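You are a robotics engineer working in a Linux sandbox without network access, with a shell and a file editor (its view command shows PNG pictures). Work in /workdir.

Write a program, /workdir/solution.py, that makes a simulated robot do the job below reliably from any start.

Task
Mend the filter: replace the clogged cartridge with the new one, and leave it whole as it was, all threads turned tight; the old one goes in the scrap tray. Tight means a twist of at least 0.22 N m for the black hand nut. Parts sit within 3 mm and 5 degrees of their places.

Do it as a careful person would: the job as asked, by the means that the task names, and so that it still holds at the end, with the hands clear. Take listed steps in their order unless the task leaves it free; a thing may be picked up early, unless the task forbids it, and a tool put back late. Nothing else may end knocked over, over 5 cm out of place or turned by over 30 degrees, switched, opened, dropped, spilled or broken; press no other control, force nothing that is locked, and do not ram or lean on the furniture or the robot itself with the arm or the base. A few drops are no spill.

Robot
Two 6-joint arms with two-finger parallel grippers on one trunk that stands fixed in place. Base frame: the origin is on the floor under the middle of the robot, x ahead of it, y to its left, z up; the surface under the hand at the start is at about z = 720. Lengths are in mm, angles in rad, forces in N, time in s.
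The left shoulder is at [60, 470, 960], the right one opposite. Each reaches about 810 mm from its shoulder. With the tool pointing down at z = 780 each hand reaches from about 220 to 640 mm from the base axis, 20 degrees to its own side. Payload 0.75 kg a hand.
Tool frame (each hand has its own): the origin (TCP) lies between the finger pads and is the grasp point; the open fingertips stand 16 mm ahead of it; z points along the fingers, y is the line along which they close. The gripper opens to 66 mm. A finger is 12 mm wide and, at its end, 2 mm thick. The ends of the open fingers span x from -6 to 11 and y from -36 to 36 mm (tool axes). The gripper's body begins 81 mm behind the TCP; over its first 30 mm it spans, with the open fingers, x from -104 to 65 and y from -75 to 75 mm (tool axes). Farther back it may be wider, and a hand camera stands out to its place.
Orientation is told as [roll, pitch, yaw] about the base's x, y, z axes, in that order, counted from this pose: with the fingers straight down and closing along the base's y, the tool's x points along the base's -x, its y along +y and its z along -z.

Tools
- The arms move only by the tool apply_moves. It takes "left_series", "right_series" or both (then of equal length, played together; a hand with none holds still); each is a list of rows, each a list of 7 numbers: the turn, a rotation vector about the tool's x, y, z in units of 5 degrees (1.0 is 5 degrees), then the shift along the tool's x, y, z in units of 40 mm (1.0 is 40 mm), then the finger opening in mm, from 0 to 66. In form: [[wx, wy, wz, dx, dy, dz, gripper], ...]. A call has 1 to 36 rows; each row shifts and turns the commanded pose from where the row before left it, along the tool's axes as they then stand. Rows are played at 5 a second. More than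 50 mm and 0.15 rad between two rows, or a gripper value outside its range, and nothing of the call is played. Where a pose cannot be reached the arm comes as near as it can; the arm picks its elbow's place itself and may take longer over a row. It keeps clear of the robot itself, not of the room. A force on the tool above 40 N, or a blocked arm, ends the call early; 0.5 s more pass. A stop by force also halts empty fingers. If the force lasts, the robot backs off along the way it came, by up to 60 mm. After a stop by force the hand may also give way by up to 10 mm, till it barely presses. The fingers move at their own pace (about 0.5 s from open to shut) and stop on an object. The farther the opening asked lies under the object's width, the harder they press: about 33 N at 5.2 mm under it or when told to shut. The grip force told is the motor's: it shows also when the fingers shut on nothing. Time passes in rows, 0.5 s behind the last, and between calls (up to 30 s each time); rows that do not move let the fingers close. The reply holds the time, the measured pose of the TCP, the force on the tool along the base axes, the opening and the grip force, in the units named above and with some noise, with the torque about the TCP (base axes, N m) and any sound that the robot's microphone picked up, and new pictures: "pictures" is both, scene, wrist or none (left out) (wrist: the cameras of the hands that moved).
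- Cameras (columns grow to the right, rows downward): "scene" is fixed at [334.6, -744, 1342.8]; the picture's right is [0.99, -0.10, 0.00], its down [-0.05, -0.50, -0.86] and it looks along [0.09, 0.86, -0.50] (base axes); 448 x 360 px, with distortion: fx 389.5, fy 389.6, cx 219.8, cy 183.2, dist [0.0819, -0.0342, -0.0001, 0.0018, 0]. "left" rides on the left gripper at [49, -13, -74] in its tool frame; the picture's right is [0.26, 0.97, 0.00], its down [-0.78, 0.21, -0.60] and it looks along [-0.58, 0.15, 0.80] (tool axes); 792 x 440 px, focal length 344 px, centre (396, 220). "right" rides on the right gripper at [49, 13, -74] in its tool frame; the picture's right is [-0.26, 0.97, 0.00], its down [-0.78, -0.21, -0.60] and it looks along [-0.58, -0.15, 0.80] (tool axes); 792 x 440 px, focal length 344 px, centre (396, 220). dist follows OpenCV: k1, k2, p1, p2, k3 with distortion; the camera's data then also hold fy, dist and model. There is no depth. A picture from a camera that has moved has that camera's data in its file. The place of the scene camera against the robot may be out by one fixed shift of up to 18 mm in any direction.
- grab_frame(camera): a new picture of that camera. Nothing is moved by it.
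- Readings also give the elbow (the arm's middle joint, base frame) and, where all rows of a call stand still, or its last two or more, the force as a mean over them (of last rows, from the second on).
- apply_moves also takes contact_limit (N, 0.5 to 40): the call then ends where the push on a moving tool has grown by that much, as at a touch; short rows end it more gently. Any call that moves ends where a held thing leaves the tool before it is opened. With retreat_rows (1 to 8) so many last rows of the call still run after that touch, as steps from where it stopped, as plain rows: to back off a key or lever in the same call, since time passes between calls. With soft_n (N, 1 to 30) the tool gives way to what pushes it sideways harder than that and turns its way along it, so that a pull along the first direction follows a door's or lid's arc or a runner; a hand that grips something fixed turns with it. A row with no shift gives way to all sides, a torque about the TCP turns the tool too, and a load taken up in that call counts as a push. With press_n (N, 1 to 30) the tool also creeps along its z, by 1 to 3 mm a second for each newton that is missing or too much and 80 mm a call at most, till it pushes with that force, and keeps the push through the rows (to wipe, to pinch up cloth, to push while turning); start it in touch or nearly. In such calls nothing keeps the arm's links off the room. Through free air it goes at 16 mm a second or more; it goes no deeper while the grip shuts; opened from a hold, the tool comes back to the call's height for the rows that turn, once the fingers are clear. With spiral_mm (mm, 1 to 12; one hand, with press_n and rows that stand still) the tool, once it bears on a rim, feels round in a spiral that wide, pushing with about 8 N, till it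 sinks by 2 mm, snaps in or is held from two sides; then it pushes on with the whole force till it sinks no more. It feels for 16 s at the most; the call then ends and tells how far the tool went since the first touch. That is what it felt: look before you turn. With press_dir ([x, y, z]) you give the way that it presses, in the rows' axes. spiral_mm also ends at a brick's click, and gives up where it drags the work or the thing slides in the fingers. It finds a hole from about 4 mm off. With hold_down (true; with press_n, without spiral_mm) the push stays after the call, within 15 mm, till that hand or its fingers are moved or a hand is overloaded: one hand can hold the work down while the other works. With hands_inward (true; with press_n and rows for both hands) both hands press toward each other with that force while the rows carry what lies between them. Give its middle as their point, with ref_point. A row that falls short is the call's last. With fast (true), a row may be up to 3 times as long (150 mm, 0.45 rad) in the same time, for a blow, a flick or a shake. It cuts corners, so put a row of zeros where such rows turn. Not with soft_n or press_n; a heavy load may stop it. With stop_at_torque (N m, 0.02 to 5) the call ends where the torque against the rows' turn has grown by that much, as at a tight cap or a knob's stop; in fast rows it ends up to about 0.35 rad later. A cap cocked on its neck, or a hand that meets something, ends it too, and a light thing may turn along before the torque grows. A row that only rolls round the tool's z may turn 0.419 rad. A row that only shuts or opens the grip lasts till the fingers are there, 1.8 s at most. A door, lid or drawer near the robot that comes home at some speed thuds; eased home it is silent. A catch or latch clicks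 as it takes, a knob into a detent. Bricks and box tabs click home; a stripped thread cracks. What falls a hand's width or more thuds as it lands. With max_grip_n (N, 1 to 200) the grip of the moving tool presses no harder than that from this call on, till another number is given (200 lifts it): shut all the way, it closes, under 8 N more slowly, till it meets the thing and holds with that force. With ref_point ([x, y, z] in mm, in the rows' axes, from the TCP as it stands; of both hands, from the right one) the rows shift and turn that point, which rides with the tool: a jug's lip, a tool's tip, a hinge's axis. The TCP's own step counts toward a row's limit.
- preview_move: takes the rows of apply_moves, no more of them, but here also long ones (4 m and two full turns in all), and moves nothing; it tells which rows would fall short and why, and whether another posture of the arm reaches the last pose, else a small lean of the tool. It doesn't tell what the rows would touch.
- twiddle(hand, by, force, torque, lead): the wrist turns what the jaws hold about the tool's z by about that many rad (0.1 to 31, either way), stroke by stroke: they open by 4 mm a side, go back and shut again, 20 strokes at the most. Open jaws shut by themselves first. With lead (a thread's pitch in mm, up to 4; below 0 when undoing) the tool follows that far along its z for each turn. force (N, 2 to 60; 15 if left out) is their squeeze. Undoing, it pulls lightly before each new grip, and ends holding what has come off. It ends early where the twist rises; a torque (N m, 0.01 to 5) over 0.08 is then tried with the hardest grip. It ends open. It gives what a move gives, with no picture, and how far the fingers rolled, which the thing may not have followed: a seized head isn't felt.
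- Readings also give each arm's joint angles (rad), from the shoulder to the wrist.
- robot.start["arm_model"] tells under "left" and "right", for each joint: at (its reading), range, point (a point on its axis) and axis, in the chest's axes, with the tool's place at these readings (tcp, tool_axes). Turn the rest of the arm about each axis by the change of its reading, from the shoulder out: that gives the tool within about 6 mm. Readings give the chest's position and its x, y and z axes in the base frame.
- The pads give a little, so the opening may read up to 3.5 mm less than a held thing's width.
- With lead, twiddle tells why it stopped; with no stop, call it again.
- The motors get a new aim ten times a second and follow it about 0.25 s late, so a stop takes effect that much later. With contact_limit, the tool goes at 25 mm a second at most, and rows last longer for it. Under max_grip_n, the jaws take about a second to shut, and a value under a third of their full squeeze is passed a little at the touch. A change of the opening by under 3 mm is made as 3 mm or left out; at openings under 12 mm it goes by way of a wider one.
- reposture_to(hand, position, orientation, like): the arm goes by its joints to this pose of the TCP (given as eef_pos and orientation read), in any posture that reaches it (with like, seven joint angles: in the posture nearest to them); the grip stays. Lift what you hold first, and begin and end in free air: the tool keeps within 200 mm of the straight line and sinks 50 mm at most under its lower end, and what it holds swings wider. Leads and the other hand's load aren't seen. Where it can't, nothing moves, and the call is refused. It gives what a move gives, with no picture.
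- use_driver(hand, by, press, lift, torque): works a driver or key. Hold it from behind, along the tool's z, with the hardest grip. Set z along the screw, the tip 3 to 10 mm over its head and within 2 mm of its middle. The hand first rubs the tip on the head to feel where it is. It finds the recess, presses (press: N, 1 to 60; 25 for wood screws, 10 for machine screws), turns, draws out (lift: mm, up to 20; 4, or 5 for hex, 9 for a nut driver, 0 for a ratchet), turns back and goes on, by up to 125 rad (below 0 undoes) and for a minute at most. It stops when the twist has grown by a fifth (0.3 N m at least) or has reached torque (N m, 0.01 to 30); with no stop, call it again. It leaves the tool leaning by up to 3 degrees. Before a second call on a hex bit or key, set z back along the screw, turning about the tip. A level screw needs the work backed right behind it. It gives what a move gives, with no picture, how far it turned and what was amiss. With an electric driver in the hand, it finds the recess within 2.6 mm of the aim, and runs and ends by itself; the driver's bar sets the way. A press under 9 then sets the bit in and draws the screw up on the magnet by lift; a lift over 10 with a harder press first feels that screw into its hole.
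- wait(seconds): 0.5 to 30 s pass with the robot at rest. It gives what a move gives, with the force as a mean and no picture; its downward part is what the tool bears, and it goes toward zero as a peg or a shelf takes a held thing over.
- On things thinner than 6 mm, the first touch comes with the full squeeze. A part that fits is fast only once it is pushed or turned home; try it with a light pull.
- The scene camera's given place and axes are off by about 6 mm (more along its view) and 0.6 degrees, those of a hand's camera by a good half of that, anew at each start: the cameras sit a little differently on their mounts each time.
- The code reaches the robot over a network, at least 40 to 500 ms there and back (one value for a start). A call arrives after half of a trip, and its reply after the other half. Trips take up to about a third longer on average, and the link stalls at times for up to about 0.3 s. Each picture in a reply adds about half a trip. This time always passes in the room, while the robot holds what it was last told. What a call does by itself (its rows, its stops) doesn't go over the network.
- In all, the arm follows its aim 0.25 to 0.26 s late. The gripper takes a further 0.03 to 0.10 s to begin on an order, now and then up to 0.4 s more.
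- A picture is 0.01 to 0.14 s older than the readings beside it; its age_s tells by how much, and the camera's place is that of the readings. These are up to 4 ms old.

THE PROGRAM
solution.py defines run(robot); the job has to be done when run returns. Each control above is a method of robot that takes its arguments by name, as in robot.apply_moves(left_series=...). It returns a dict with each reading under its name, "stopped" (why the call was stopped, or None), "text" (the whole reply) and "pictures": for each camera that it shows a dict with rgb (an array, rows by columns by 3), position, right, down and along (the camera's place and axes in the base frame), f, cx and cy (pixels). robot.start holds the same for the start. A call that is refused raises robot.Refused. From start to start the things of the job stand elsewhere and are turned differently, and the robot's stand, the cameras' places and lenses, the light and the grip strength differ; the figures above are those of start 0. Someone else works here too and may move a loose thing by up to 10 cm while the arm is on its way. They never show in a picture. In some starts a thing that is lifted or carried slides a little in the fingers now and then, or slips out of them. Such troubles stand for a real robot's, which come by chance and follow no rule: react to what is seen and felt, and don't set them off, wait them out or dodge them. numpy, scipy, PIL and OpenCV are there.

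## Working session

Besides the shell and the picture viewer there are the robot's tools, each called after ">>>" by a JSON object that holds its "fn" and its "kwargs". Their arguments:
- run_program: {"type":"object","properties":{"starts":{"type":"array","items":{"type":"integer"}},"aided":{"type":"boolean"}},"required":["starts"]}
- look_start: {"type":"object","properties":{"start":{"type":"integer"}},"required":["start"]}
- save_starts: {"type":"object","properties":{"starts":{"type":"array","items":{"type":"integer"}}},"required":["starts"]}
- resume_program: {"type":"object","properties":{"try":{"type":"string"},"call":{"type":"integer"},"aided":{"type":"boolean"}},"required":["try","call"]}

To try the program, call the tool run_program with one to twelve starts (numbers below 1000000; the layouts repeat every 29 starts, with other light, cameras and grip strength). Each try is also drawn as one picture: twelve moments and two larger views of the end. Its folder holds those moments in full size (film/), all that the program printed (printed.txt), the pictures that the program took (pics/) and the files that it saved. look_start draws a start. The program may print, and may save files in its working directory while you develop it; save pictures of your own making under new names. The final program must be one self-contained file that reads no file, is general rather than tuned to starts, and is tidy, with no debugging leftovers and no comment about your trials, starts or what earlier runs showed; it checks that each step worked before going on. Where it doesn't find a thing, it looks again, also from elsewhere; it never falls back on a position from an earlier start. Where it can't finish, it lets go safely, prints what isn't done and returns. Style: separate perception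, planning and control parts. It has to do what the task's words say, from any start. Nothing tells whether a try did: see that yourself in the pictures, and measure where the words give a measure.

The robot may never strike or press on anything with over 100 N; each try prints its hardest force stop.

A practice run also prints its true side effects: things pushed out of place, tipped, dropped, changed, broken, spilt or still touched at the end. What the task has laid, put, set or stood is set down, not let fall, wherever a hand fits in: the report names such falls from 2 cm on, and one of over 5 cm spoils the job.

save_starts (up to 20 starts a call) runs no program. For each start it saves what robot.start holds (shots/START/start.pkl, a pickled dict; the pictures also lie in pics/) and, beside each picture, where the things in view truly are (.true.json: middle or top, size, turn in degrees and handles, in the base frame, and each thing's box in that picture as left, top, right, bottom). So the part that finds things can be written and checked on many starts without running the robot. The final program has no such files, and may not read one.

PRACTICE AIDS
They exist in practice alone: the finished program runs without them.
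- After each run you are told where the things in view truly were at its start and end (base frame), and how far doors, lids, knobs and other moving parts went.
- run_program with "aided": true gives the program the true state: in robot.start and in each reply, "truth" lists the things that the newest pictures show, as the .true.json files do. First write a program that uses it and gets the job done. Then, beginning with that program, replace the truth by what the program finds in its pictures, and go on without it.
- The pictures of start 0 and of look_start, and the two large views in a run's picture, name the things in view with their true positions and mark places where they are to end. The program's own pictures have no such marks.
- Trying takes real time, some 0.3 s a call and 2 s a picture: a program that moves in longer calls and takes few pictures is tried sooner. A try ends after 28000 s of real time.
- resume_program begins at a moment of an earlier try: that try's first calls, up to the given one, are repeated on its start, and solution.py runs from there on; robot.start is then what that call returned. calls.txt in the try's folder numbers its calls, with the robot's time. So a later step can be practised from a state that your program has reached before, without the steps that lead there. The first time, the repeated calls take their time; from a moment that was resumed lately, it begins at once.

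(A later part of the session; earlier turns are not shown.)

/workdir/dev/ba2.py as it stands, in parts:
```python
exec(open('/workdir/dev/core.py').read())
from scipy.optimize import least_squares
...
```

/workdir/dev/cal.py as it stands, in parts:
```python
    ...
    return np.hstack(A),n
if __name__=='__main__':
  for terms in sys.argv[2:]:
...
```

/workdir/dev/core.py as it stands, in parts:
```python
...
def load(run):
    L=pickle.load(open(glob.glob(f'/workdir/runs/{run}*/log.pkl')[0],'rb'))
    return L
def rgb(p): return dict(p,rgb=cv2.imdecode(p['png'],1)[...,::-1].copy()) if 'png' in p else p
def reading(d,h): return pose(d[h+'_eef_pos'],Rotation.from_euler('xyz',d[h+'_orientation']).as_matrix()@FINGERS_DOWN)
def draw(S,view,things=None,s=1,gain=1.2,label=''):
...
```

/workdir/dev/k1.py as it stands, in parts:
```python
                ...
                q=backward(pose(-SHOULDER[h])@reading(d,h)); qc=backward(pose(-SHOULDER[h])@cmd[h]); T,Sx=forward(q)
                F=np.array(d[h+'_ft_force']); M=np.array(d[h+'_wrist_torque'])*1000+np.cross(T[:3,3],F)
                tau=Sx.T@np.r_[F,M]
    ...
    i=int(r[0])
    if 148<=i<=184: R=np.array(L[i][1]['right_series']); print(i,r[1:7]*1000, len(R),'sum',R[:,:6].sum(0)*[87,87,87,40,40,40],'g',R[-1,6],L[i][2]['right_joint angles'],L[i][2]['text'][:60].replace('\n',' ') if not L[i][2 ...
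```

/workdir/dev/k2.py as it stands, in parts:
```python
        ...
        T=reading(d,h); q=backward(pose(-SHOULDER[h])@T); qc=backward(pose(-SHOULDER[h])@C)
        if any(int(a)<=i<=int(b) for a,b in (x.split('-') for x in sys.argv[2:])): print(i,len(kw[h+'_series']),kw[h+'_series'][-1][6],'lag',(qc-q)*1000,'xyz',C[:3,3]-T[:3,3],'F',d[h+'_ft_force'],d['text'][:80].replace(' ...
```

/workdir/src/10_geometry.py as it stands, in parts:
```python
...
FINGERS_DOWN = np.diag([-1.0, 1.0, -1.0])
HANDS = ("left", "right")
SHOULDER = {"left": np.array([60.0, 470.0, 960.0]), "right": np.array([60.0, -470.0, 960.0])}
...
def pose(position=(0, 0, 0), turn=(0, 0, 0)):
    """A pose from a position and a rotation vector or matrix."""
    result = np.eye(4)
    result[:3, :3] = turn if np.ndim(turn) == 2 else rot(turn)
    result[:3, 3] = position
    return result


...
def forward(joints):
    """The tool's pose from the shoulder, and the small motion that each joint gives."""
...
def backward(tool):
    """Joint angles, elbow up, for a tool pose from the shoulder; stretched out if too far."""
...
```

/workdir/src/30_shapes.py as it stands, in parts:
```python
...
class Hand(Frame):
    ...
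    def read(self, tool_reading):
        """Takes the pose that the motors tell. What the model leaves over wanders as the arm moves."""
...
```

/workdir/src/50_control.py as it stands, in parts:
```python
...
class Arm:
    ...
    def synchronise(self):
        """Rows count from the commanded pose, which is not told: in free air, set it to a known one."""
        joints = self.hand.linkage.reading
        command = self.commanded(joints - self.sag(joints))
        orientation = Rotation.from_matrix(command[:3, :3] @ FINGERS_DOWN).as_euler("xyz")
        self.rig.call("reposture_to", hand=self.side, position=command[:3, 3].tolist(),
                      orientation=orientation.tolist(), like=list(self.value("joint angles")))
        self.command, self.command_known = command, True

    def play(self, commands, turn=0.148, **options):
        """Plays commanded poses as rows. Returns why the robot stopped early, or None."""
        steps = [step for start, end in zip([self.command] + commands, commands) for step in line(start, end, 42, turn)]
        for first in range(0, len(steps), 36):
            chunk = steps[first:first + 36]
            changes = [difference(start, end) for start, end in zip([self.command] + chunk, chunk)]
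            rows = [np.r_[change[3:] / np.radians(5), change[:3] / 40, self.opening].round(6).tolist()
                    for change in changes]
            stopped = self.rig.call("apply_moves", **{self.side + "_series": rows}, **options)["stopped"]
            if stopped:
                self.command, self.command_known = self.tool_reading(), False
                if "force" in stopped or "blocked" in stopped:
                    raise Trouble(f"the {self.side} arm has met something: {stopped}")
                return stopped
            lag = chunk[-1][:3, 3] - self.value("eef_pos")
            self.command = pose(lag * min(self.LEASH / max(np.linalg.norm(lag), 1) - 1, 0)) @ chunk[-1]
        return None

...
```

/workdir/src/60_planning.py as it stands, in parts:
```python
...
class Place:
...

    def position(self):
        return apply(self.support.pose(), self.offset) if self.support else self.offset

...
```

```bash
cd /workdir; cat > dev/k4.py <<'E'
exec(open('/workdir/dev/core.py').read())
def replay(run,h):
    L=load(run); out={}; C=None
    for i,(nm,kw,d) in enumerate(L):
        for n in d.get('notes',[]):
            if C is None and 'state' in n and n['state']['arms'][HANDS.index(h)]['command'] is not None: C=n['state']['arms'][HANDS.index(h)]['command']
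        if nm=='reposture_to' and kw['hand']==h: C=pose(kw['position'],Rotation.from_euler('xyz',kw['orientation']).as_matrix()@FINGERS_DOWN)
        if nm=='apply_moves' and h+'_series' in kw and C is not None:
            Q=[backward(pose(-SHOULDER[h])@C)]
            for r in kw[h+'_series']: C=C@pose(np.array(r[3:6])*40,np.array(r[:3])*np.radians(5)); Q.append(backward(pose(-SHOULDER[h])@C))
            T=reading(d,h); q=backward(pose(-SHOULDER[h])@T); e=C[:3,3]-T[:3,3]; n=np.linalg.norm(e)
            Tq,Sx=forward(q); F=np.array(d[h+'_ft_force']); tau=Sx.T@np.r_[F,np.array(d[h+'_wrist_torque'])*1000+np.cross(Tq[:3,3],F)]
            out[i]=dict(Q=np.array(Q),q=q,tau=tau,F=F,stopped=d['stopped'],ja=np.array(d[h+'_joint angles']))
            if n>15: C=C.copy(); C[:3,3]=T[:3,3]+e*15/n
            if d['stopped']: C=None
    return out
if __name__=='__main__':
    O=replay(sys.argv[1],'right'); ks=sorted(O); J=[0,1,2,4]
    for a,b in zip(ks,ks[1:]):
        if any(int(x)<=b<=int(y) for x,y in (s.split('-') for s in sys.argv[2:])):
            o=O[b]; p=O[a]['q']
            print(b,len(o['Q'])-1,'lead',((o['Q'][-2]-p)*1000)[J],'rest',((o['Q'][-1]-p)*1000)[J],'moved',((o['q']-p)*1000)[J],'lag',((o['Q'][-1]-o['q'])*1000)[J],'tau',o['tau'][J]/1000)
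E
python3 dev/k4.py 018 41-73 208-210 216-218 224-225 261-264 | sed 's/  */ /g'
```

```text
41 4 lead [ -4.2 6.8 1. -46.9] rest [ -1.5 -9.8 11.4 -41.6] moved [ -1.5 3.6 -1.9 -16.8] lag [ -0. -13.5 13.4 -24.8] tau [-0.1 1.2 -0.6 -1. ]
42 4 lead [ 2.7 4.2 23.9 -19.1] rest [ 0.1 -12.7 13.5 -24.4] moved [ 0.8 0.9 5.9 12. ] lag [ -0.6 -13.7 7.6 -36.4] tau [-0.2 2.5 3. 1.3]
43 4 lead [ -0.6 4.1 -3.2 -42.4] rest [ -0.6 -13.1 7. -38.2] moved [-0.4 2.1 -7.6 -7.4] lag [ -0.1 -15.2 14.5 -30.8] tau [-0.1 2.3 1.4 0. ]
44 4 lead [ 2.4 2.3 24.9 -35.3] rest [ -0.1 -14.9 15. -31. ] moved [0.6 1.7 4.4 5. ] lag [ -0.7 -16.6 10.6 -36. ] tau [-0.4 2. 0.4 -0.2]
45 4 lead [ -0.7 -16.5 0.5 -41.3] rest [ -0.7 -16.5 10.3 -36.8] moved [ -0.1 -0.7 -6.7 -10.9] lag [ -0.6 -15.7 17. -25.9] tau [ 0.1 0.8 -2.4 -1.7]
46 4 lead [ -0.7 1.5 27.1 -21. ] rest [ -0.7 -15.7 17.7 -25.3] moved [ 0.1 -0.6 10.9 6.3] lag [ -0.7 -15.1 6.8 -31.6] tau [0.2 1.8 1.7 0.7]
47 4 lead [ -0.7 2.5 -3.1 -36.1] rest [ -0.7 -14.8 6. -31.9] moved [ 0.8 1.3 -5. -1.4] lag [ -1.5 -16.1 11. -30.5] tau [0.4 2.2 1.7 0.2]
48 4 lead [ -1.5 -16. 1.6 -30.5] rest [ -1.5 -16. 10.8 -30.5] moved [ 0.3 -0.8 -1.9 -1.6] lag [ -1.8 -15.2 12.7 -28.9] tau [-0.1 0.6 -2.2 -1.4]
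51 4 lead [ -4.1 2. 12.7 -24.4] rest [ -1.5 -15.3 12.7 -28.6] moved [ 0.4 -0.6 3.1 4. ] lag [ -1.9 -14.7 9.6 -32.6] tau [-0. 1.9 0.1 -0.3]
52 4 lead [ -4.7 2.9 0.5 -37. ] rest [ -2. -14.5 9.6 -33. ] moved [-4.2 0.4 -0.9 -7.1] lag [ 2.2 -14.9 10.5 -25.9] tau [ 0.1 2. 1.1 -0.1]
53 4 lead [ 5.1 2.8 1.1 -21.6] rest [ 2.6 -14.7 10.3 -25.3] moved [-0.1 -1.4 0.8 3.9] lag [ 2.7 -13.3 9.4 -29.2] tau [-0.2 1.4 -0.2 -0.5]
54 4 lead [ 5.8 4.6 -0.2 -29. ] rest [ 3.1 -12.9 9.1 -29. ] moved [-0.2 1.1 -2.1 -1.2] lag [ 3.3 -14. 11.2 -27.8] tau [-0.3 1.3 -0. -0.4]
55 4 lead [ 6.6 3.9 11.1 -24. ] rest [ 3.7 -13.7 11.1 -27.8] moved [ 1.2 -0.1 2.2 2.8] lag [ 2.5 -13.6 8.9 -30.6] tau [0.3 1.9 1. 0.2]
56 4 lead [ 5.8 4.3 -0.4 -34.4] rest [ 2.9 -13.4 8.9 -30.7] moved [ 0.8 0.5 -1.5 -3.9] lag [ 2. -13.9 10.4 -26.8] tau [-0.6 1.7 1.2 0. ]
57 4 lead [ 5.2 4. 0.9 -22.8] rest [ 2.2 -13.7 10.3 -26.4] moved [ 1.7 -0. -3.8 10.8] lag [ 0.6 -13.7 14.1 -37.2] tau [-0.1 1.1 0.8 0.2]
58 4 lead [ 0.6 4.2 23.7 -41.3] rest [ 0.6 -13.5 14.4 -38.3] moved [ 0. 4.6 7.2 -7. ] lag [ 0.6 -18.1 7.2 -31.3] tau [ 0.2 2.2 0.9 -0. ]
61 4 lead [ -2. -35.7 -3.1 -30.6] rest [ 0.9 -18.1 5.8 -30.6] moved [-0.2 -8.2 -9.4 -1.5] lag [ 1.1 -9.9 15.2 -29.1] tau [-0.2 -0.1 -1. -0.4]
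62 4 lead [ 1.2 8.2 24.4 -26. ] rest [ 1.2 -8.8 15.7 -29.1] moved [1.5 7.2 2.3 4.8] lag [ -0.3 -16. 13.4 -33.9] tau [-0. 1.5 -0.6 -0.6]
65 4 lead [ -3.5 -33.4 14.1 -37.4] rest [ -0.6 -16.5 14.1 -34.5] moved [-1.2 -3.8 1.5 -7.7] lag [ 0.6 -12.7 12.7 -26.8] tau [-0.1 1. -0.4 -0.5]
66 4 lead [ 0.6 4.3 21.5 -23.6] rest [ 0.6 -12.4 12.6 -26.2] moved [0.7 2. 1.8 8. ] lag [ -0.1 -14.4 10.8 -34.2] tau [0.1 2.7 3.7 1.4]
67 4 lead [ -3. -14.4 1.9 -37.1] rest [ -0.1 -14.4 10.6 -34.7] moved [-0.2 -1.7 -1.7 -7.4] lag [ 0.1 -12.7 12.3 -27.3] tau [0.3 1.3 1.3 0.3]
68 4 lead [ 0. 4.1 12.4 -24.6] rest [ 0. -12.7 12.4 -26.8] moved [ 0.6 4.5 -2.3 6.5] lag [ -0.5 -17.2 14.7 -33.3] tau [-0. 1.6 -0. -0.4]
69 4 lead [ -3.5 -34.1 23.5 -35.7] rest [ -0.6 -17.5 14.7 -33.7] moved [-0.2 0.2 -1.5 -1.2] lag [ -0.4 -17.8 16.2 -32.4] tau [-0.2 0.5 -2.4 -1.5]
70 4 lead [ -3.6 -35.2 25.8 -34.8] rest [ -0.5 -18.3 16.8 -32.6] moved [-2.5 -8. 5.2 -2.4] lag [ 2. -10.3 11.6 -30.3] tau [-0. 0.8 0.4 0.1]
71 4 lead [ 5.1 7. 11.5 -28. ] rest [ 2.1 -9.5 11.5 -30.1] moved [3.2 4.4 0.8 1.7] lag [ -1. -13.9 10.7 -31.8] tau [-0.2 1.4 0.6 0.2]
72 4 lead [ -4.1 -13.8 1.7 -34. ] rest [ -1.3 -13.8 10.6 -32. ] moved [-0.8 -0.1 -1.2 -7.9] lag [ -0.5 -13.7 11.9 -24.1] tau [-0. 0.1 -2.8 -1.6]
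208 2 lead [ -1.1 -20. 20.7 -30.5] rest [ -1.1 -20. 20.7 -30.5] moved [-0.4 -0.4 0.4 0. ] lag [ -0.7 -19.6 20.3 -30.5] tau [-0. 0.2 1.7 1.1]
209 3 lead [ -1.8 6.4 38.6 -42.8] rest [ -1.8 6.4 38.6 -42.8] moved [ 0.1 -2.6 5.2 -6.6] lag [ -1.9 9. 33.4 -36.2] tau [-0.5 -8. -6.4 -1.3]
210 13 lead [ -1.9 9. 33.4 -36.2] rest [ -1.9 9. 33.4 -36.2] moved [ 1.3 1.5 0.5 -0.8] lag [ -3.2 7.6 32.9 -35.4] tau [ 0.8 -3.8 0.2 2. ]
216 2 lead [ -0.9 -16.9 20.5 -30.6] rest [ -0.9 -16.9 20.5 -30.6] moved [-0.4 0.1 -0.5 0.4] lag [ -0.5 -17. 21. -31. ] tau [-0.1 0. -0.6 -0.4]
217 3 lead [ -1.8 6.5 39.3 -43.3] rest [ -1.8 6.5 39.3 -43.3] moved [-0.4 -1.7 3.4 -4.4] lag [ -1.4 8.2 35.9 -38.9] tau [-0.2 -8.5 -5.7 -0.4]
218 13 lead [ -1.4 8.2 35.9 -38.9] rest [ -1.4 8.2 35.9 -38.9] moved [ 1.9 2.7 -0.7 -0.4] lag [ -3.4 5.4 36.6 -38.5] tau [-0. -6.1 -3.5 0.2]
224 2 lead [ -1.1 -17.3 20.9 -33.6] rest [ -1.1 -17.3 20.9 -33.6] moved [-0.3 -0.5 0.9 -3.7] lag [ -0.8 -16.8 19.9 -29.9] tau [-0.1 -0.2 0.6 0.5]
225 3 lead [ -1.8 6.5 39.8 -44.2] rest [ -1.8 6.5 39.8 -44.2] moved [ 0.1 -0.7 1.5 -2.5] lag [ -1.9 7.2 38.3 -41.7] tau [ 0.1 -7.8 -6.3 -1.3]
261 2 lead [ -0. -19.1 31.2 -34.4] rest [ -0. -19.1 31.2 -34.4] moved [-2. -0.2 0.8 -0.2] lag [ 2. -18.8 30.4 -34.2] tau [-0.7 -0.8 -1.9 -1.4]
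262 3 lead [ -0.9 2.9 42. -45.3] rest [ -0.9 2.9 42. -45.3] moved [-0.8 -2.5 4.8 -5. ] lag [ -0.1 5.5 37.2 -40.3] tau [-0.3 -5.9 -2.7 0.4]
263 2 lead [ -0.1 5.5 37.2 -40.3] rest [ -0.1 5.5 37.2 -40.3] moved [ 0.4 -0.7 1.9 0.4] lag [ -0.5 6.2 35.3 -40.8] tau [-0.3 -8. -5.5 -0.8]
264 3 lead [ -0.9 7.3 48.2 -55.9] rest [ -0.9 7.3 48.2 -55.9] moved [ 0.7 -2.1 3.7 -4.2] lag [ -1.6 9.4 44.5 -51.7] tau [ 0.3 -9.4 -5.8 0.1]
```

```bash
cd /workdir; cat > dev/k5.py <<'E'
exec(open('/workdir/dev/core.py').read())
h='right'
L=load('017')+load('018')[1:262]
K=np.array([50,320,400,50,170,9.])*1000
prev=None
for i,(nm,kw,d) in enumerate(L):
    if nm=='reposture_to' and kw['hand']==h: C=pose(kw['position'],Rotation.from_euler('xyz',kw['orientation']).as_matrix()@FINGERS_DOWN); M=C.copy()
    if nm=='apply_moves' and h+'_series' in kw:
        for r in kw[h+'_series']: s=pose(np.array(r[3:6])*40,np.array(r[:3])*np.radians(5)); C=C@s; M=M@s
        T=reading(d,h); q=backward(pose(-SHOULDER[h])@T); e=M[:3,3]-T[:3,3]; n=np.linalg.norm(e)
        Tq,Sx=forward(q); F=np.array(d[h+'_ft_force']); tau=Sx.T@np.r_[F,np.array(d[h+'_wrist_torque'])*1000+np.cross(Tq[:3,3],F)]
        E=pose(SHOULDER[h])@forward(q-tau/K)[0]
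        if n>15 or i%6==0: print(i,len(kw[h+'_series']),'raw',C[:3,3]-T[:3,3],'raw-eq',C[:3,3]-E[:3,3],'mine',e,'CLIP %.1f'%(n-15) if n>15 else '','F',F,'pos',T[:3,3].round(),'g',kw[h+'_series'][-1][6])
        if n>15: M=M.copy(); M[:3,3]=T[:3,3]+e*15/n
E
python3 dev/k5.py | sed 's/  */ /g' | head -90
```

```text
10 7 raw [ 2.5 0.9 14.9] raw-eq [ 2.8 8.2 19.5] mine [ 2.5 0.9 14.9] CLIP 0.1 F [ 9. 12.1 1.5] pos [383. -73. 913.] g 0.0
12 4 raw [ 1.9 1.4 14. ] raw-eq [ 7.4 2.3 16.9] mine [ 1.8 1.4 13.9] F [7.1 7.7 0.5] pos [384. -74. 912.] g 0.0
24 4 raw [6.9 2.9 9.2] raw-eq [4.2 4.9 7.9] mine [6.9 2.9 9. ] F [-2.3 -0.3 -0.2] pos [ 475. -309. 743.] g 0.0
36 4 raw [ 2.7 3.7 12.1] raw-eq [ 4.6 -0.7 8.9] mine [ 2.6 3.7 11.9] F [-2.1 -3.8 -2.3] pos [376. -81. 890.] g 66.0
42 5 raw [ 3. 4.5 13.3] raw-eq [-1.1 4.7 10. ] mine [ 3. 4.5 13.1] F [-2.6 -2.3 -1.9] pos [382. -75. 847.] g 0.0
44 7 raw [ 2.9 4.3 15. ] raw-eq [ 2.1 8.1 15.6] mine [ 2.9 4.3 14.9] CLIP 0.8 F [ 4.3 6. -2. ] pos [382. -75. 857.] g 0.0
54 9 raw [3.4 0.3 5.8] raw-eq [5. 2.2 6. ] mine [3.3 0.1 4.9] F [ 4. 1.4 -4. ] pos [ 355. -417. 855.] g 0.0
60 4 raw [ 3.4 0.1 -1. ] raw-eq [5.2 1.5 2.3] mine [ 3.2 -0.2 -1.9] F [-3. -0.1 12.4] pos [ 356. -417. 812.] g 0.0
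78 6 raw [ 3.8 3.7 12.4] raw-eq [ 0.4 5.4 10.7] mine [ 3.6 3.5 11.5] F [-0.6 0.4 -1.5] pos [379. -78. 858.] g 66.0
87 11 raw [ 1.9 1.7 16.1] raw-eq [ 1.7 3. 13.8] mine [ 1.7 1.5 15.2] CLIP 0.4 F [ 3.2 4.2 -2.6] pos [382. -75. 961.] g 0.0
102 1 raw [ 6.7 -0.4 11.3] raw-eq [ 7.9 2.7 10.8] mine [ 6.5 -0.6 10. ] F [ 2.9 0.6 -3.1] pos [ 546. -458. 797.] g 0.0
108 19 raw [3.8 2.8 4.6] raw-eq [0.5 1.8 2.1] mine [3.6 2.5 3.3] F [-3.7 -3.9 -0.6] pos [ 286. -162. 921.] g 66.0
120 6 raw [ 5. 3. 13.6] raw-eq [-1. 4.3 8.4] mine [ 4.8 2.8 12.3] F [-5.9 -4.5 -1.1] pos [507. -61. 849.] g 66.0
125 7 raw [ 5.7 4. 14.9] raw-eq [-0.1 -0.9 3.7] mine [ 5.5 3.7 13.6] CLIP 0.2 F [-10.6 -9.6 -2.1] pos [519. -51. 797.] g 66.0
126 2 raw [ 5.3 4.3 14.7] raw-eq [1.5 0.3 7.7] mine [ 5.1 4. 13.3] F [-8.6 -7.9 -0.1] pos [519. -51. 798.] g 0.0
127 5 raw [ 5.7 4.6 19. ] raw-eq [-4.1 4.9 7.8] mine [ 5.4 4.3 17.6] CLIP 3.9 F [-9.6 -7.6 -3. ] pos [519. -52. 802.] g 0.0
128 8 raw [ 5.8 4.5 21.9] raw-eq [ 6.1 6.9 20.8] mine [ 4.4 3.3 16.9] CLIP 2.8 F [ 6.5 6.2 -4.1] pos [520. -51. 814.] g 0.0
138 4 raw [ 3.7 1.4 13.5] raw-eq [0.3 2.4 9.2] mine [ 1.6 -0.3 5.9] F [-1.8 -1.3 -4.1] pos [382. -73. 965.] g 0.0
150 4 raw [ 3.6 3.1 13.8] raw-eq [ 1.4 4.7 12.4] mine [1.5 1.4 6.1] F [ 0.8 1.7 -0.9] pos [381. -75. 962.] g 0.0
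162 4 raw [ 4.8 6.3 15. ] raw-eq [ 1.7 5.2 10.6] mine [2.7 4.6 7.4] F [-1.2 -1. -2.9] pos [381. -78. 856.] g 0.0
168 4 raw [ 3.4 4.3 13.4] raw-eq [1.5 3.9 9.4] mine [1.3 2.6 5.8] F [-0.1 0.3 -4.6] pos [383. -75. 858.] g 0.0
174 4 raw [ 5.3 6. 16.4] raw-eq [ 2.7 6.2 12.3] mine [3.2 4.3 8.7] F [ 0.7 1.5 -4.5] pos [380. -77. 854.] g 0.0
186 4 raw [ 3.2 4.4 11. ] raw-eq [2.7 3.9 9.4] mine [1.2 2.7 3.3] F [ 0.2 0.3 -1.3] pos [382. -75. 860.] g 0.0
192 4 raw [ 5.2 5.6 13.7] raw-eq [ 4.2 4.3 10.6] mine [3.1 3.9 6. ] F [ 0.2 0.2 -2.5] pos [380. -76. 852.] g 0.0
198 4 raw [3.3 4.3 7.9] raw-eq [ 2.2 9.7 11.8] mine [1.3 2.6 0.3] F [3.2 5. 1.6] pos [382. -75. 831.] g 0.0
210 4 raw [5.5 1.2 4.1] raw-eq [7.7 0.3 4.6] mine [ 3.4 -0.5 -3.6] F [ 5.6 0.4 -2.2] pos [ 346. -416. 863.] g 66.0
216 7 raw [8. 2.2 6.4] raw-eq [6. 0.9 4.3] mine [ 5.9 0.5 -1.3] F [-0.1 -0.5 -5.1] pos [ 352. -418. 812.] g 66.0
222 8 raw [3.5 0.6 1.3] raw-eq [ 1.9 -1.1 -0.1] mine [ 1.4 -1.1 -6.4] F [-4. -1.3 -0.7] pos [ 360. -411. 984.] g 0.0
228 4 raw [ 2.4 2.4 11.4] raw-eq [-1.2 5.3 8.8] mine [0.3 0.7 3.7] F [-0.4 0.7 -3.2] pos [384. -71. 975.] g 0.0
234 4 raw [ 3.1 1.8 10.6] raw-eq [ 2. 4.7 11.8] mine [1.1 0.1 2.9] F [3. 4.4 1. ] pos [382. -72. 976.] g 0.0
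240 4 raw [ 2.6 1.6 11.9] raw-eq [ 6.7 -3.6 8.1] mine [ 0.5 -0.1 4.2] F [-1.2 -3. -3.3] pos [382. -72. 976.] g 0.0
258 4 raw [ 2.9 3.1 12.3] raw-eq [ 3. 7.6 14.2] mine [0.8 1.4 4.6] F [ 4.2 5.9 -1.6] pos [382. -74. 866.] g 0.0
264 4 raw [ 3.9 3.6 13. ] raw-eq [ 2.7 4. 10.6] mine [1.9 1.9 5.3] F [ 0.1 0.6 -3.3] pos [381. -74. 855.] g 0.0
270 1 raw [ 3.9 3.1 12.3] raw-eq [ 3.1 3.8 11.2] mine [1.8 1.4 4.6] F [-0.2 0.1 -2. ] pos [383. -73. 840.] g 0.0
276 20 raw [ 6.1 1.7 11.4] raw-eq [ 2.2 -1.6 6.4] mine [ 4. -0. 3.7] F [-6.3 -2.8 -3.8] pos [ 474. -307. 838.] g 66.0
282 4 raw [ 6. 2.7 11.6] raw-eq [14.3 -1.1 13.7] mine [4. 1. 3.9] F [12.1 3.1 -4.2] pos [ 475. -308. 770.] g 66.0
288 4 raw [ 6.4 2.1 10.4] raw-eq [12.1 4.5 11.8] mine [4.4 0.4 2.7] F [12. 4.8 -6. ] pos [ 476. -308. 744.] g 66.0
294 8 raw [3.9 1.3 4.6] raw-eq [5.3 0.9 6.6] mine [ 1.9 -0.4 -3.1] F [2.4 0.7 2.5] pos [ 476. -305. 916.] g 0.0
300 4 raw [ 3.7 2.7 12. ] raw-eq [0.6 2.5 7.5] mine [1.6 1. 4.3] F [-2.8 -2.8 -4. ] pos [380. -74. 907.] g 0.0
318 1 raw [ 4.6 3.3 11. ] raw-eq [ 2.1 -5. 0.2] mine [2.6 1.6 3.3] F [ -9.6 -12.6 -6.4] pos [380. -72. 895.] g 0.0
324 2 raw [ 3.5 2.7 11.8] raw-eq [ 2.5 0.3 10.2] mine [1.5 1. 4.1] F [-4.5 -5.5 -0.1] pos [380. -73. 895.] g 0.0
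336 2 raw [ 4.2 2.8 11.3] raw-eq [3.3 0.5 9. ] mine [2.1 1.1 3.6] F [-3.6 -4.6 -1.2] pos [379. -73. 894.] g 52.0
341 3 raw [ 0.7 -1.1 -7. ] raw-eq [4.5 5.9 9.7] mine [ -1.4 -2.8 -14.7] CLIP 0.0 F [ 5.5 7.1 15.1] pos [379. -73. 894.] g 0.0
342 13 raw [ 1.1 -1.3 -5.9] raw-eq [-5.4 4.3 3.6] mine [ -1. -3. -13.6] F [-6.1 -5.2 11.6] pos [379. -73. 893.] g 0.0
348 4 raw [4.2 2.4 9.1] raw-eq [-1.3 -0.4 3.1] mine [2.2 0.7 1.4] F [-8.5 -9.7 -2.8] pos [378. -73. 894.] g 52.0
350 3 raw [ 0.5 -1.1 -7.3] raw-eq [ 7.3 3.1 10.2] mine [ -1.5 -2.8 -15. ] CLIP 0.3 F [ 5.1 5.5 16.4] pos [378. -74. 894.] g 0.0
354 13 raw [3.3 1.8 8.7] raw-eq [ 2.3 -2.9 4. ] mine [1.2 0.2 1.4] F [-5.6 -7.5 -2.4] pos [380. -73. 895.] g 52.0
360 13 raw [ 0.2 -1. -5.5] raw-eq [ 1.8 -0.6 4.5] mine [ -1.8 -2.6 -12.9] F [-4.2 -5.3 11.3] pos [378. -74. 889.] g 0.0
366 3 raw [ 0.5 -1.4 -6.7] raw-eq [7.2 1. 9.1] mine [ -1.5 -3. -14.1] F [ 3.4 3.2 15.6] pos [379. -73. 890.] g 0.0
372 4 raw [ 1.2 2.1 12.4] raw-eq [ 5.7 6.1 17.3] mine [-0.8 0.5 5. ] F [ 8.5 10.3 1.4] pos [381. -72. 888.] g 52.0
```

```bash
cd /workdir; ls; wc -l src/* dev/*.py; cat src/10_geometry.py src/20_estimation.py
```

```text
bak
dev
pics
runs
shots
solution.py
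src
start0
   128 src/10_geometry.py
   101 src/20_estimation.py
   156 src/30_shapes.py
   312 src/40_perception.py
   162 src/50_control.py
   209 src/60_planning.py
    83 src/70_job.py
   140 src/72_handling.py
    89 src/74_threading.py
    12 dev/a1.py
    15 dev/a2.py
    33 dev/ba.py
    52 dev/ba2.py
    42 dev/c1.py
    41 dev/cal.py
    21 dev/chk.py
    22 dev/col.py
    43 dev/core.py
    49 dev/devfit.py
    18 dev/devlog.py
    22 dev/e1.py
    17 dev/e2.py
    37 dev/e3.py
    30 dev/e4.py
     8 dev/e5.py
     8 dev/e6.py
    97 dev/eng.py
    22 dev/fing.py
    46 dev/fing2.py
    10 dev/fkt.py
    24 dev/k1.py
     8 dev/k2.py
    22 dev/k3.py
    22 dev/k4.py
    14 dev/k5.py
    88 dev/lib.py
    11 dev/mont.py
    23 dev/ov.py
    21 dev/sid.py
    19 dev/sid2.py
    17 dev/sid3.py
     9 dev/sid4.py
    32 dev/sid5.py
    19 dev/sid6.py
    13 dev/sid7.py
    32 dev/snap.py
     7 dev/snapdata.py
    19 dev/t1.py
    17 dev/t2.py
    10 dev/t3.py
    15 dev/tab.py
    29 dev/x1.py
    19 dev/x2.py
    32 dev/x3.py
    23 dev/x4.py
     6 dev/z.py
  2576 total
"""Mend the water filter: nut off, housing off, swap the cartridge, housing on, nut tight.

Parts of this file: geometry, estimation, perception, control, planning, the job.
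Lengths are in mm and angles in rad; a pose is a 4 x 4 matrix in the robot's base frame.
"""
import cv2
import numpy as np
from scipy.linalg import block_diag
from scipy.spatial.transform import Rotation


class Trouble(Exception):
    """A step cannot be finished."""


class Lost(Trouble):
    """A thing is not, or no longer, where it was believed to be."""


# ======================================================================================
# Geometry
# ======================================================================================

TABLE = 720.0
UP = np.array([0.0, 0.0, 1.0])
FINGERS_DOWN = np.diag([-1.0, 1.0, -1.0])
HANDS = ("left", "right")

SHOULDER = {"left": np.array([60.0, 470.0, 960.0]), "right": np.array([60.0, -470.0, 960.0])}
LINKS = np.array([[0, 0, 0], [0, 0, 0], [59.55, 0, 300], [0, 0, 300], [0, 0, 0], [0, 0, 0]])
JOINT_AXES = np.eye(3)[[2, 1, 1, 2, 1, 2]]
HAND_LENGTH = 199.7
UPPER_ARM, FOREARM = np.linalg.norm(LINKS[2:4], axis=1)
ELBOW_STRAIGHT = np.arctan2(LINKS[2, 0], LINKS[2, 2])


def rot(vector):
    return cv2.Rodrigues(np.asarray(vector, float))[0]


def rotvec(matrix):
    return Rotation.from_matrix(matrix).as_rotvec()


def pose(position=(0, 0, 0), turn=(0, 0, 0)):
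    """A pose from a position and a rotation vector or matrix."""
    result = np.eye(4)
    result[:3, :3] = turn if np.ndim(turn) == 2 else rot(turn)
    result[:3, 3] = position
    return result


def inverse(frame):
    return pose(-frame[:3, :3].T @ frame[:3, 3], frame[:3, :3].T)


def apply(frame, points):
    return np.asarray(points, float) @ frame[:3, :3].T + frame[:3, 3]


def difference(start, end):
    """Shift and turn from one pose to another, in the axes of the first."""
    step = inverse(start) @ end
    return np.r_[step[:3, 3], rotvec(step[:3, :3])]


def adjoint(frame):
    """Turns a small motion in the frame's own axes into one in the base frame."""
    turn, result = frame[:3, :3], np.zeros((6, 6))
    result[:3, :3] = result[3:, 3:] = turn
    result[:3, 3:] = np.cross(frame[:3, 3], turn.T).T
    return result


def raised(frame, height):
    return pose(UP * height) @ frame


def swung(frame, centre, angle):
    """The pose, turned about the upright line through a point."""
    return pose(centre, UP * angle) @ pose(-centre) @ frame


def lean(frame):
    """The angle between the frame's z axis and the upright line."""
    return np.arccos(min(abs(frame[2, 2]), 1.0))


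def righted(frame):
    """The nearest turn whose z axis points up."""
    axis = np.cross(frame[:3, 2], UP)
    size = np.linalg.norm(axis)
    return rot(axis / max(size, 1e-9) * np.arctan2(size, frame[2, 2])) @ frame[:3, :3]


def blend(start, end, share):
    step = difference(start, end) * share
    return start @ pose(step[:3], step[3:])


def forward(joints):
    """The tool's pose from the shoulder, and the small motion that each joint gives."""
    frame, screws = np.eye(4), []
    for link, axis, angle in zip(LINKS, JOINT_AXES, joints):
        frame = frame @ pose(link, axis * angle)
        direction = frame[:3, :3] @ axis
        screws.append(np.r_[np.cross(frame[:3, 3], direction), direction])
    return frame @ pose(UP * HAND_LENGTH), np.array(screws).T


def backward(tool):
    """Joint angles, elbow up, for a tool pose from the shoulder; stretched out if too far."""
    x, y, z = tool[:3, 3] - HAND_LENGTH * tool[:3, 2]
    cosine = (x * x + y * y + z * z - UPPER_ARM ** 2 - FOREARM ** 2) / (2 * UPPER_ARM * FOREARM)
    bend, waist = np.arccos(np.clip(cosine, -1, 1)), np.arctan2(y, x)
    upper = np.arctan2(np.hypot(x, y), z) - np.arctan2(FOREARM * np.sin(bend), UPPER_ARM + FOREARM * np.cos(bend))
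    wrist = (rot(UP * waist) @ rot([0, upper + bend, 0])).T @ tool[:3, :3]
    return np.array([waist, upper - ELBOW_STRAIGHT, bend + ELBOW_STRAIGHT, np.arctan2(wrist[1, 2], wrist[0, 2]),
                     np.arccos(np.clip(wrist[2, 2], -1, 1)), np.arctan2(wrist[2, 1], -wrist[2, 0])])


def bearing(origin, point):
    return np.arctan2(point[1] - origin[1], point[0] - origin[0])


def tool_pose(position, heading, tilt=0.0, roll=0.0):
    """Fingers down, then tilted towards the heading and rolled about themselves."""
    return pose(position, rot(UP * heading) @ rot([0, -tilt, 0]) @ FINGERS_DOWN @ rot(UP * roll))


# ======================================================================================
# Estimation: one Kalman filter over the arms' errors and the things' poses
# ======================================================================================

def spread(shift, turn):
    """Six standard deviations; either half may be given as one number or as three."""
    return np.r_[np.broadcast_to(shift, 3), np.broadcast_to(turn, 3)].astype(float)


class Belief:
    """The covariance of the errors of all frames, six numbers for each."""

    def __init__(self):
        self.frames = []
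        self.covariance = np.zeros((0, 0))

    def add(self, frame, sigma):
        self.frames.append(frame)
        self.covariance = block_diag(self.covariance, np.diag(sigma ** 2))
        return slice(len(self.covariance) - 6, len(self.covariance))

    def save(self):
        return self.covariance.copy(), [(frame.parent, frame.local) for frame in self.frames]

    def restore(self, saved):
        self.covariance = saved[0].copy()
        for frame, (parent, local) in zip(self.frames, saved[1]):
            frame.parent, frame.local = parent, local

    def update(self, measure, stages):
        """Iterated update; returns by how many standard deviations the frames had to move.

        measure(stage) gives the Jacobian of what was measured, its information matrix and its pull.
        """
        total = np.zeros(len(self.covariance))
        for stage in stages:
            jacobian, information, pull = measure(stage)
            cross = self.covariance @ jacobian.T
            weight = np.linalg.inv(np.eye(len(pull)) + information @ jacobian @ cross)
            force = weight @ (pull + information @ jacobian @ total)
            step, total = cross @ force - total, cross @ force
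            for frame in self.frames:
                frame.correct(step[frame.index])
        self.covariance -= cross @ weight @ information @ cross.T
        self.covariance = (self.covariance + self.covariance.T) / 2
        return np.sqrt(max(force @ jacobian @ total, 0.0))


class Frame:
    """A pose against a parent frame (None: the room), known up to a small motion in its own axes."""

    def __init__(self, belief, parent, local, sigma):
        self.belief, self.parent, self.local = belief, parent, local
        self.index = belief.add(self, sigma)

    def pose(self):
        return self.parent.pose() @ self.local if self.parent else self.local

    def position(self):
        return self.pose()[:3, 3]

    def motions(self):
        return adjoint(self.pose())

    def jacobian(self):
        result = self.parent.jacobian() if self.parent else np.zeros((6, len(self.belief.covariance)))
        result[:, self.index] += self.motions()
        return result

    def correct(self, step):
        self.local = self.local @ pose(step[:3], step[3:])

    def loosen(self, sigma):
        self.belief.covariance[self.index, self.index] += np.diag(sigma ** 2)

    def reset(self, parent, local, sigma):
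        self.parent, self.local = parent, local
        self.belief.covariance[self.index] = self.belief.covariance[:, self.index] = 0
        self.loosen(sigma)


class Linkage(Frame):
    """The end of an arm: its joints are read with fixed offsets, which are what is estimated."""

    def __init__(self, belief, shoulder, sigma):
        super().__init__(belief, shoulder, np.zeros(6), sigma)
        self.reading = np.zeros(6)

    def pose(self):
        return self.parent.pose() @ forward(self.reading + self.local)[0]

    def motions(self):
        return adjoint(self.parent.pose()) @ forward(self.reading + self.local)[1]

    def correct(self, step):
        self.local = self.local + step

    def reading_for(self, tool):
        return backward(inverse(self.parent.pose()) @ tool) - self.local
```

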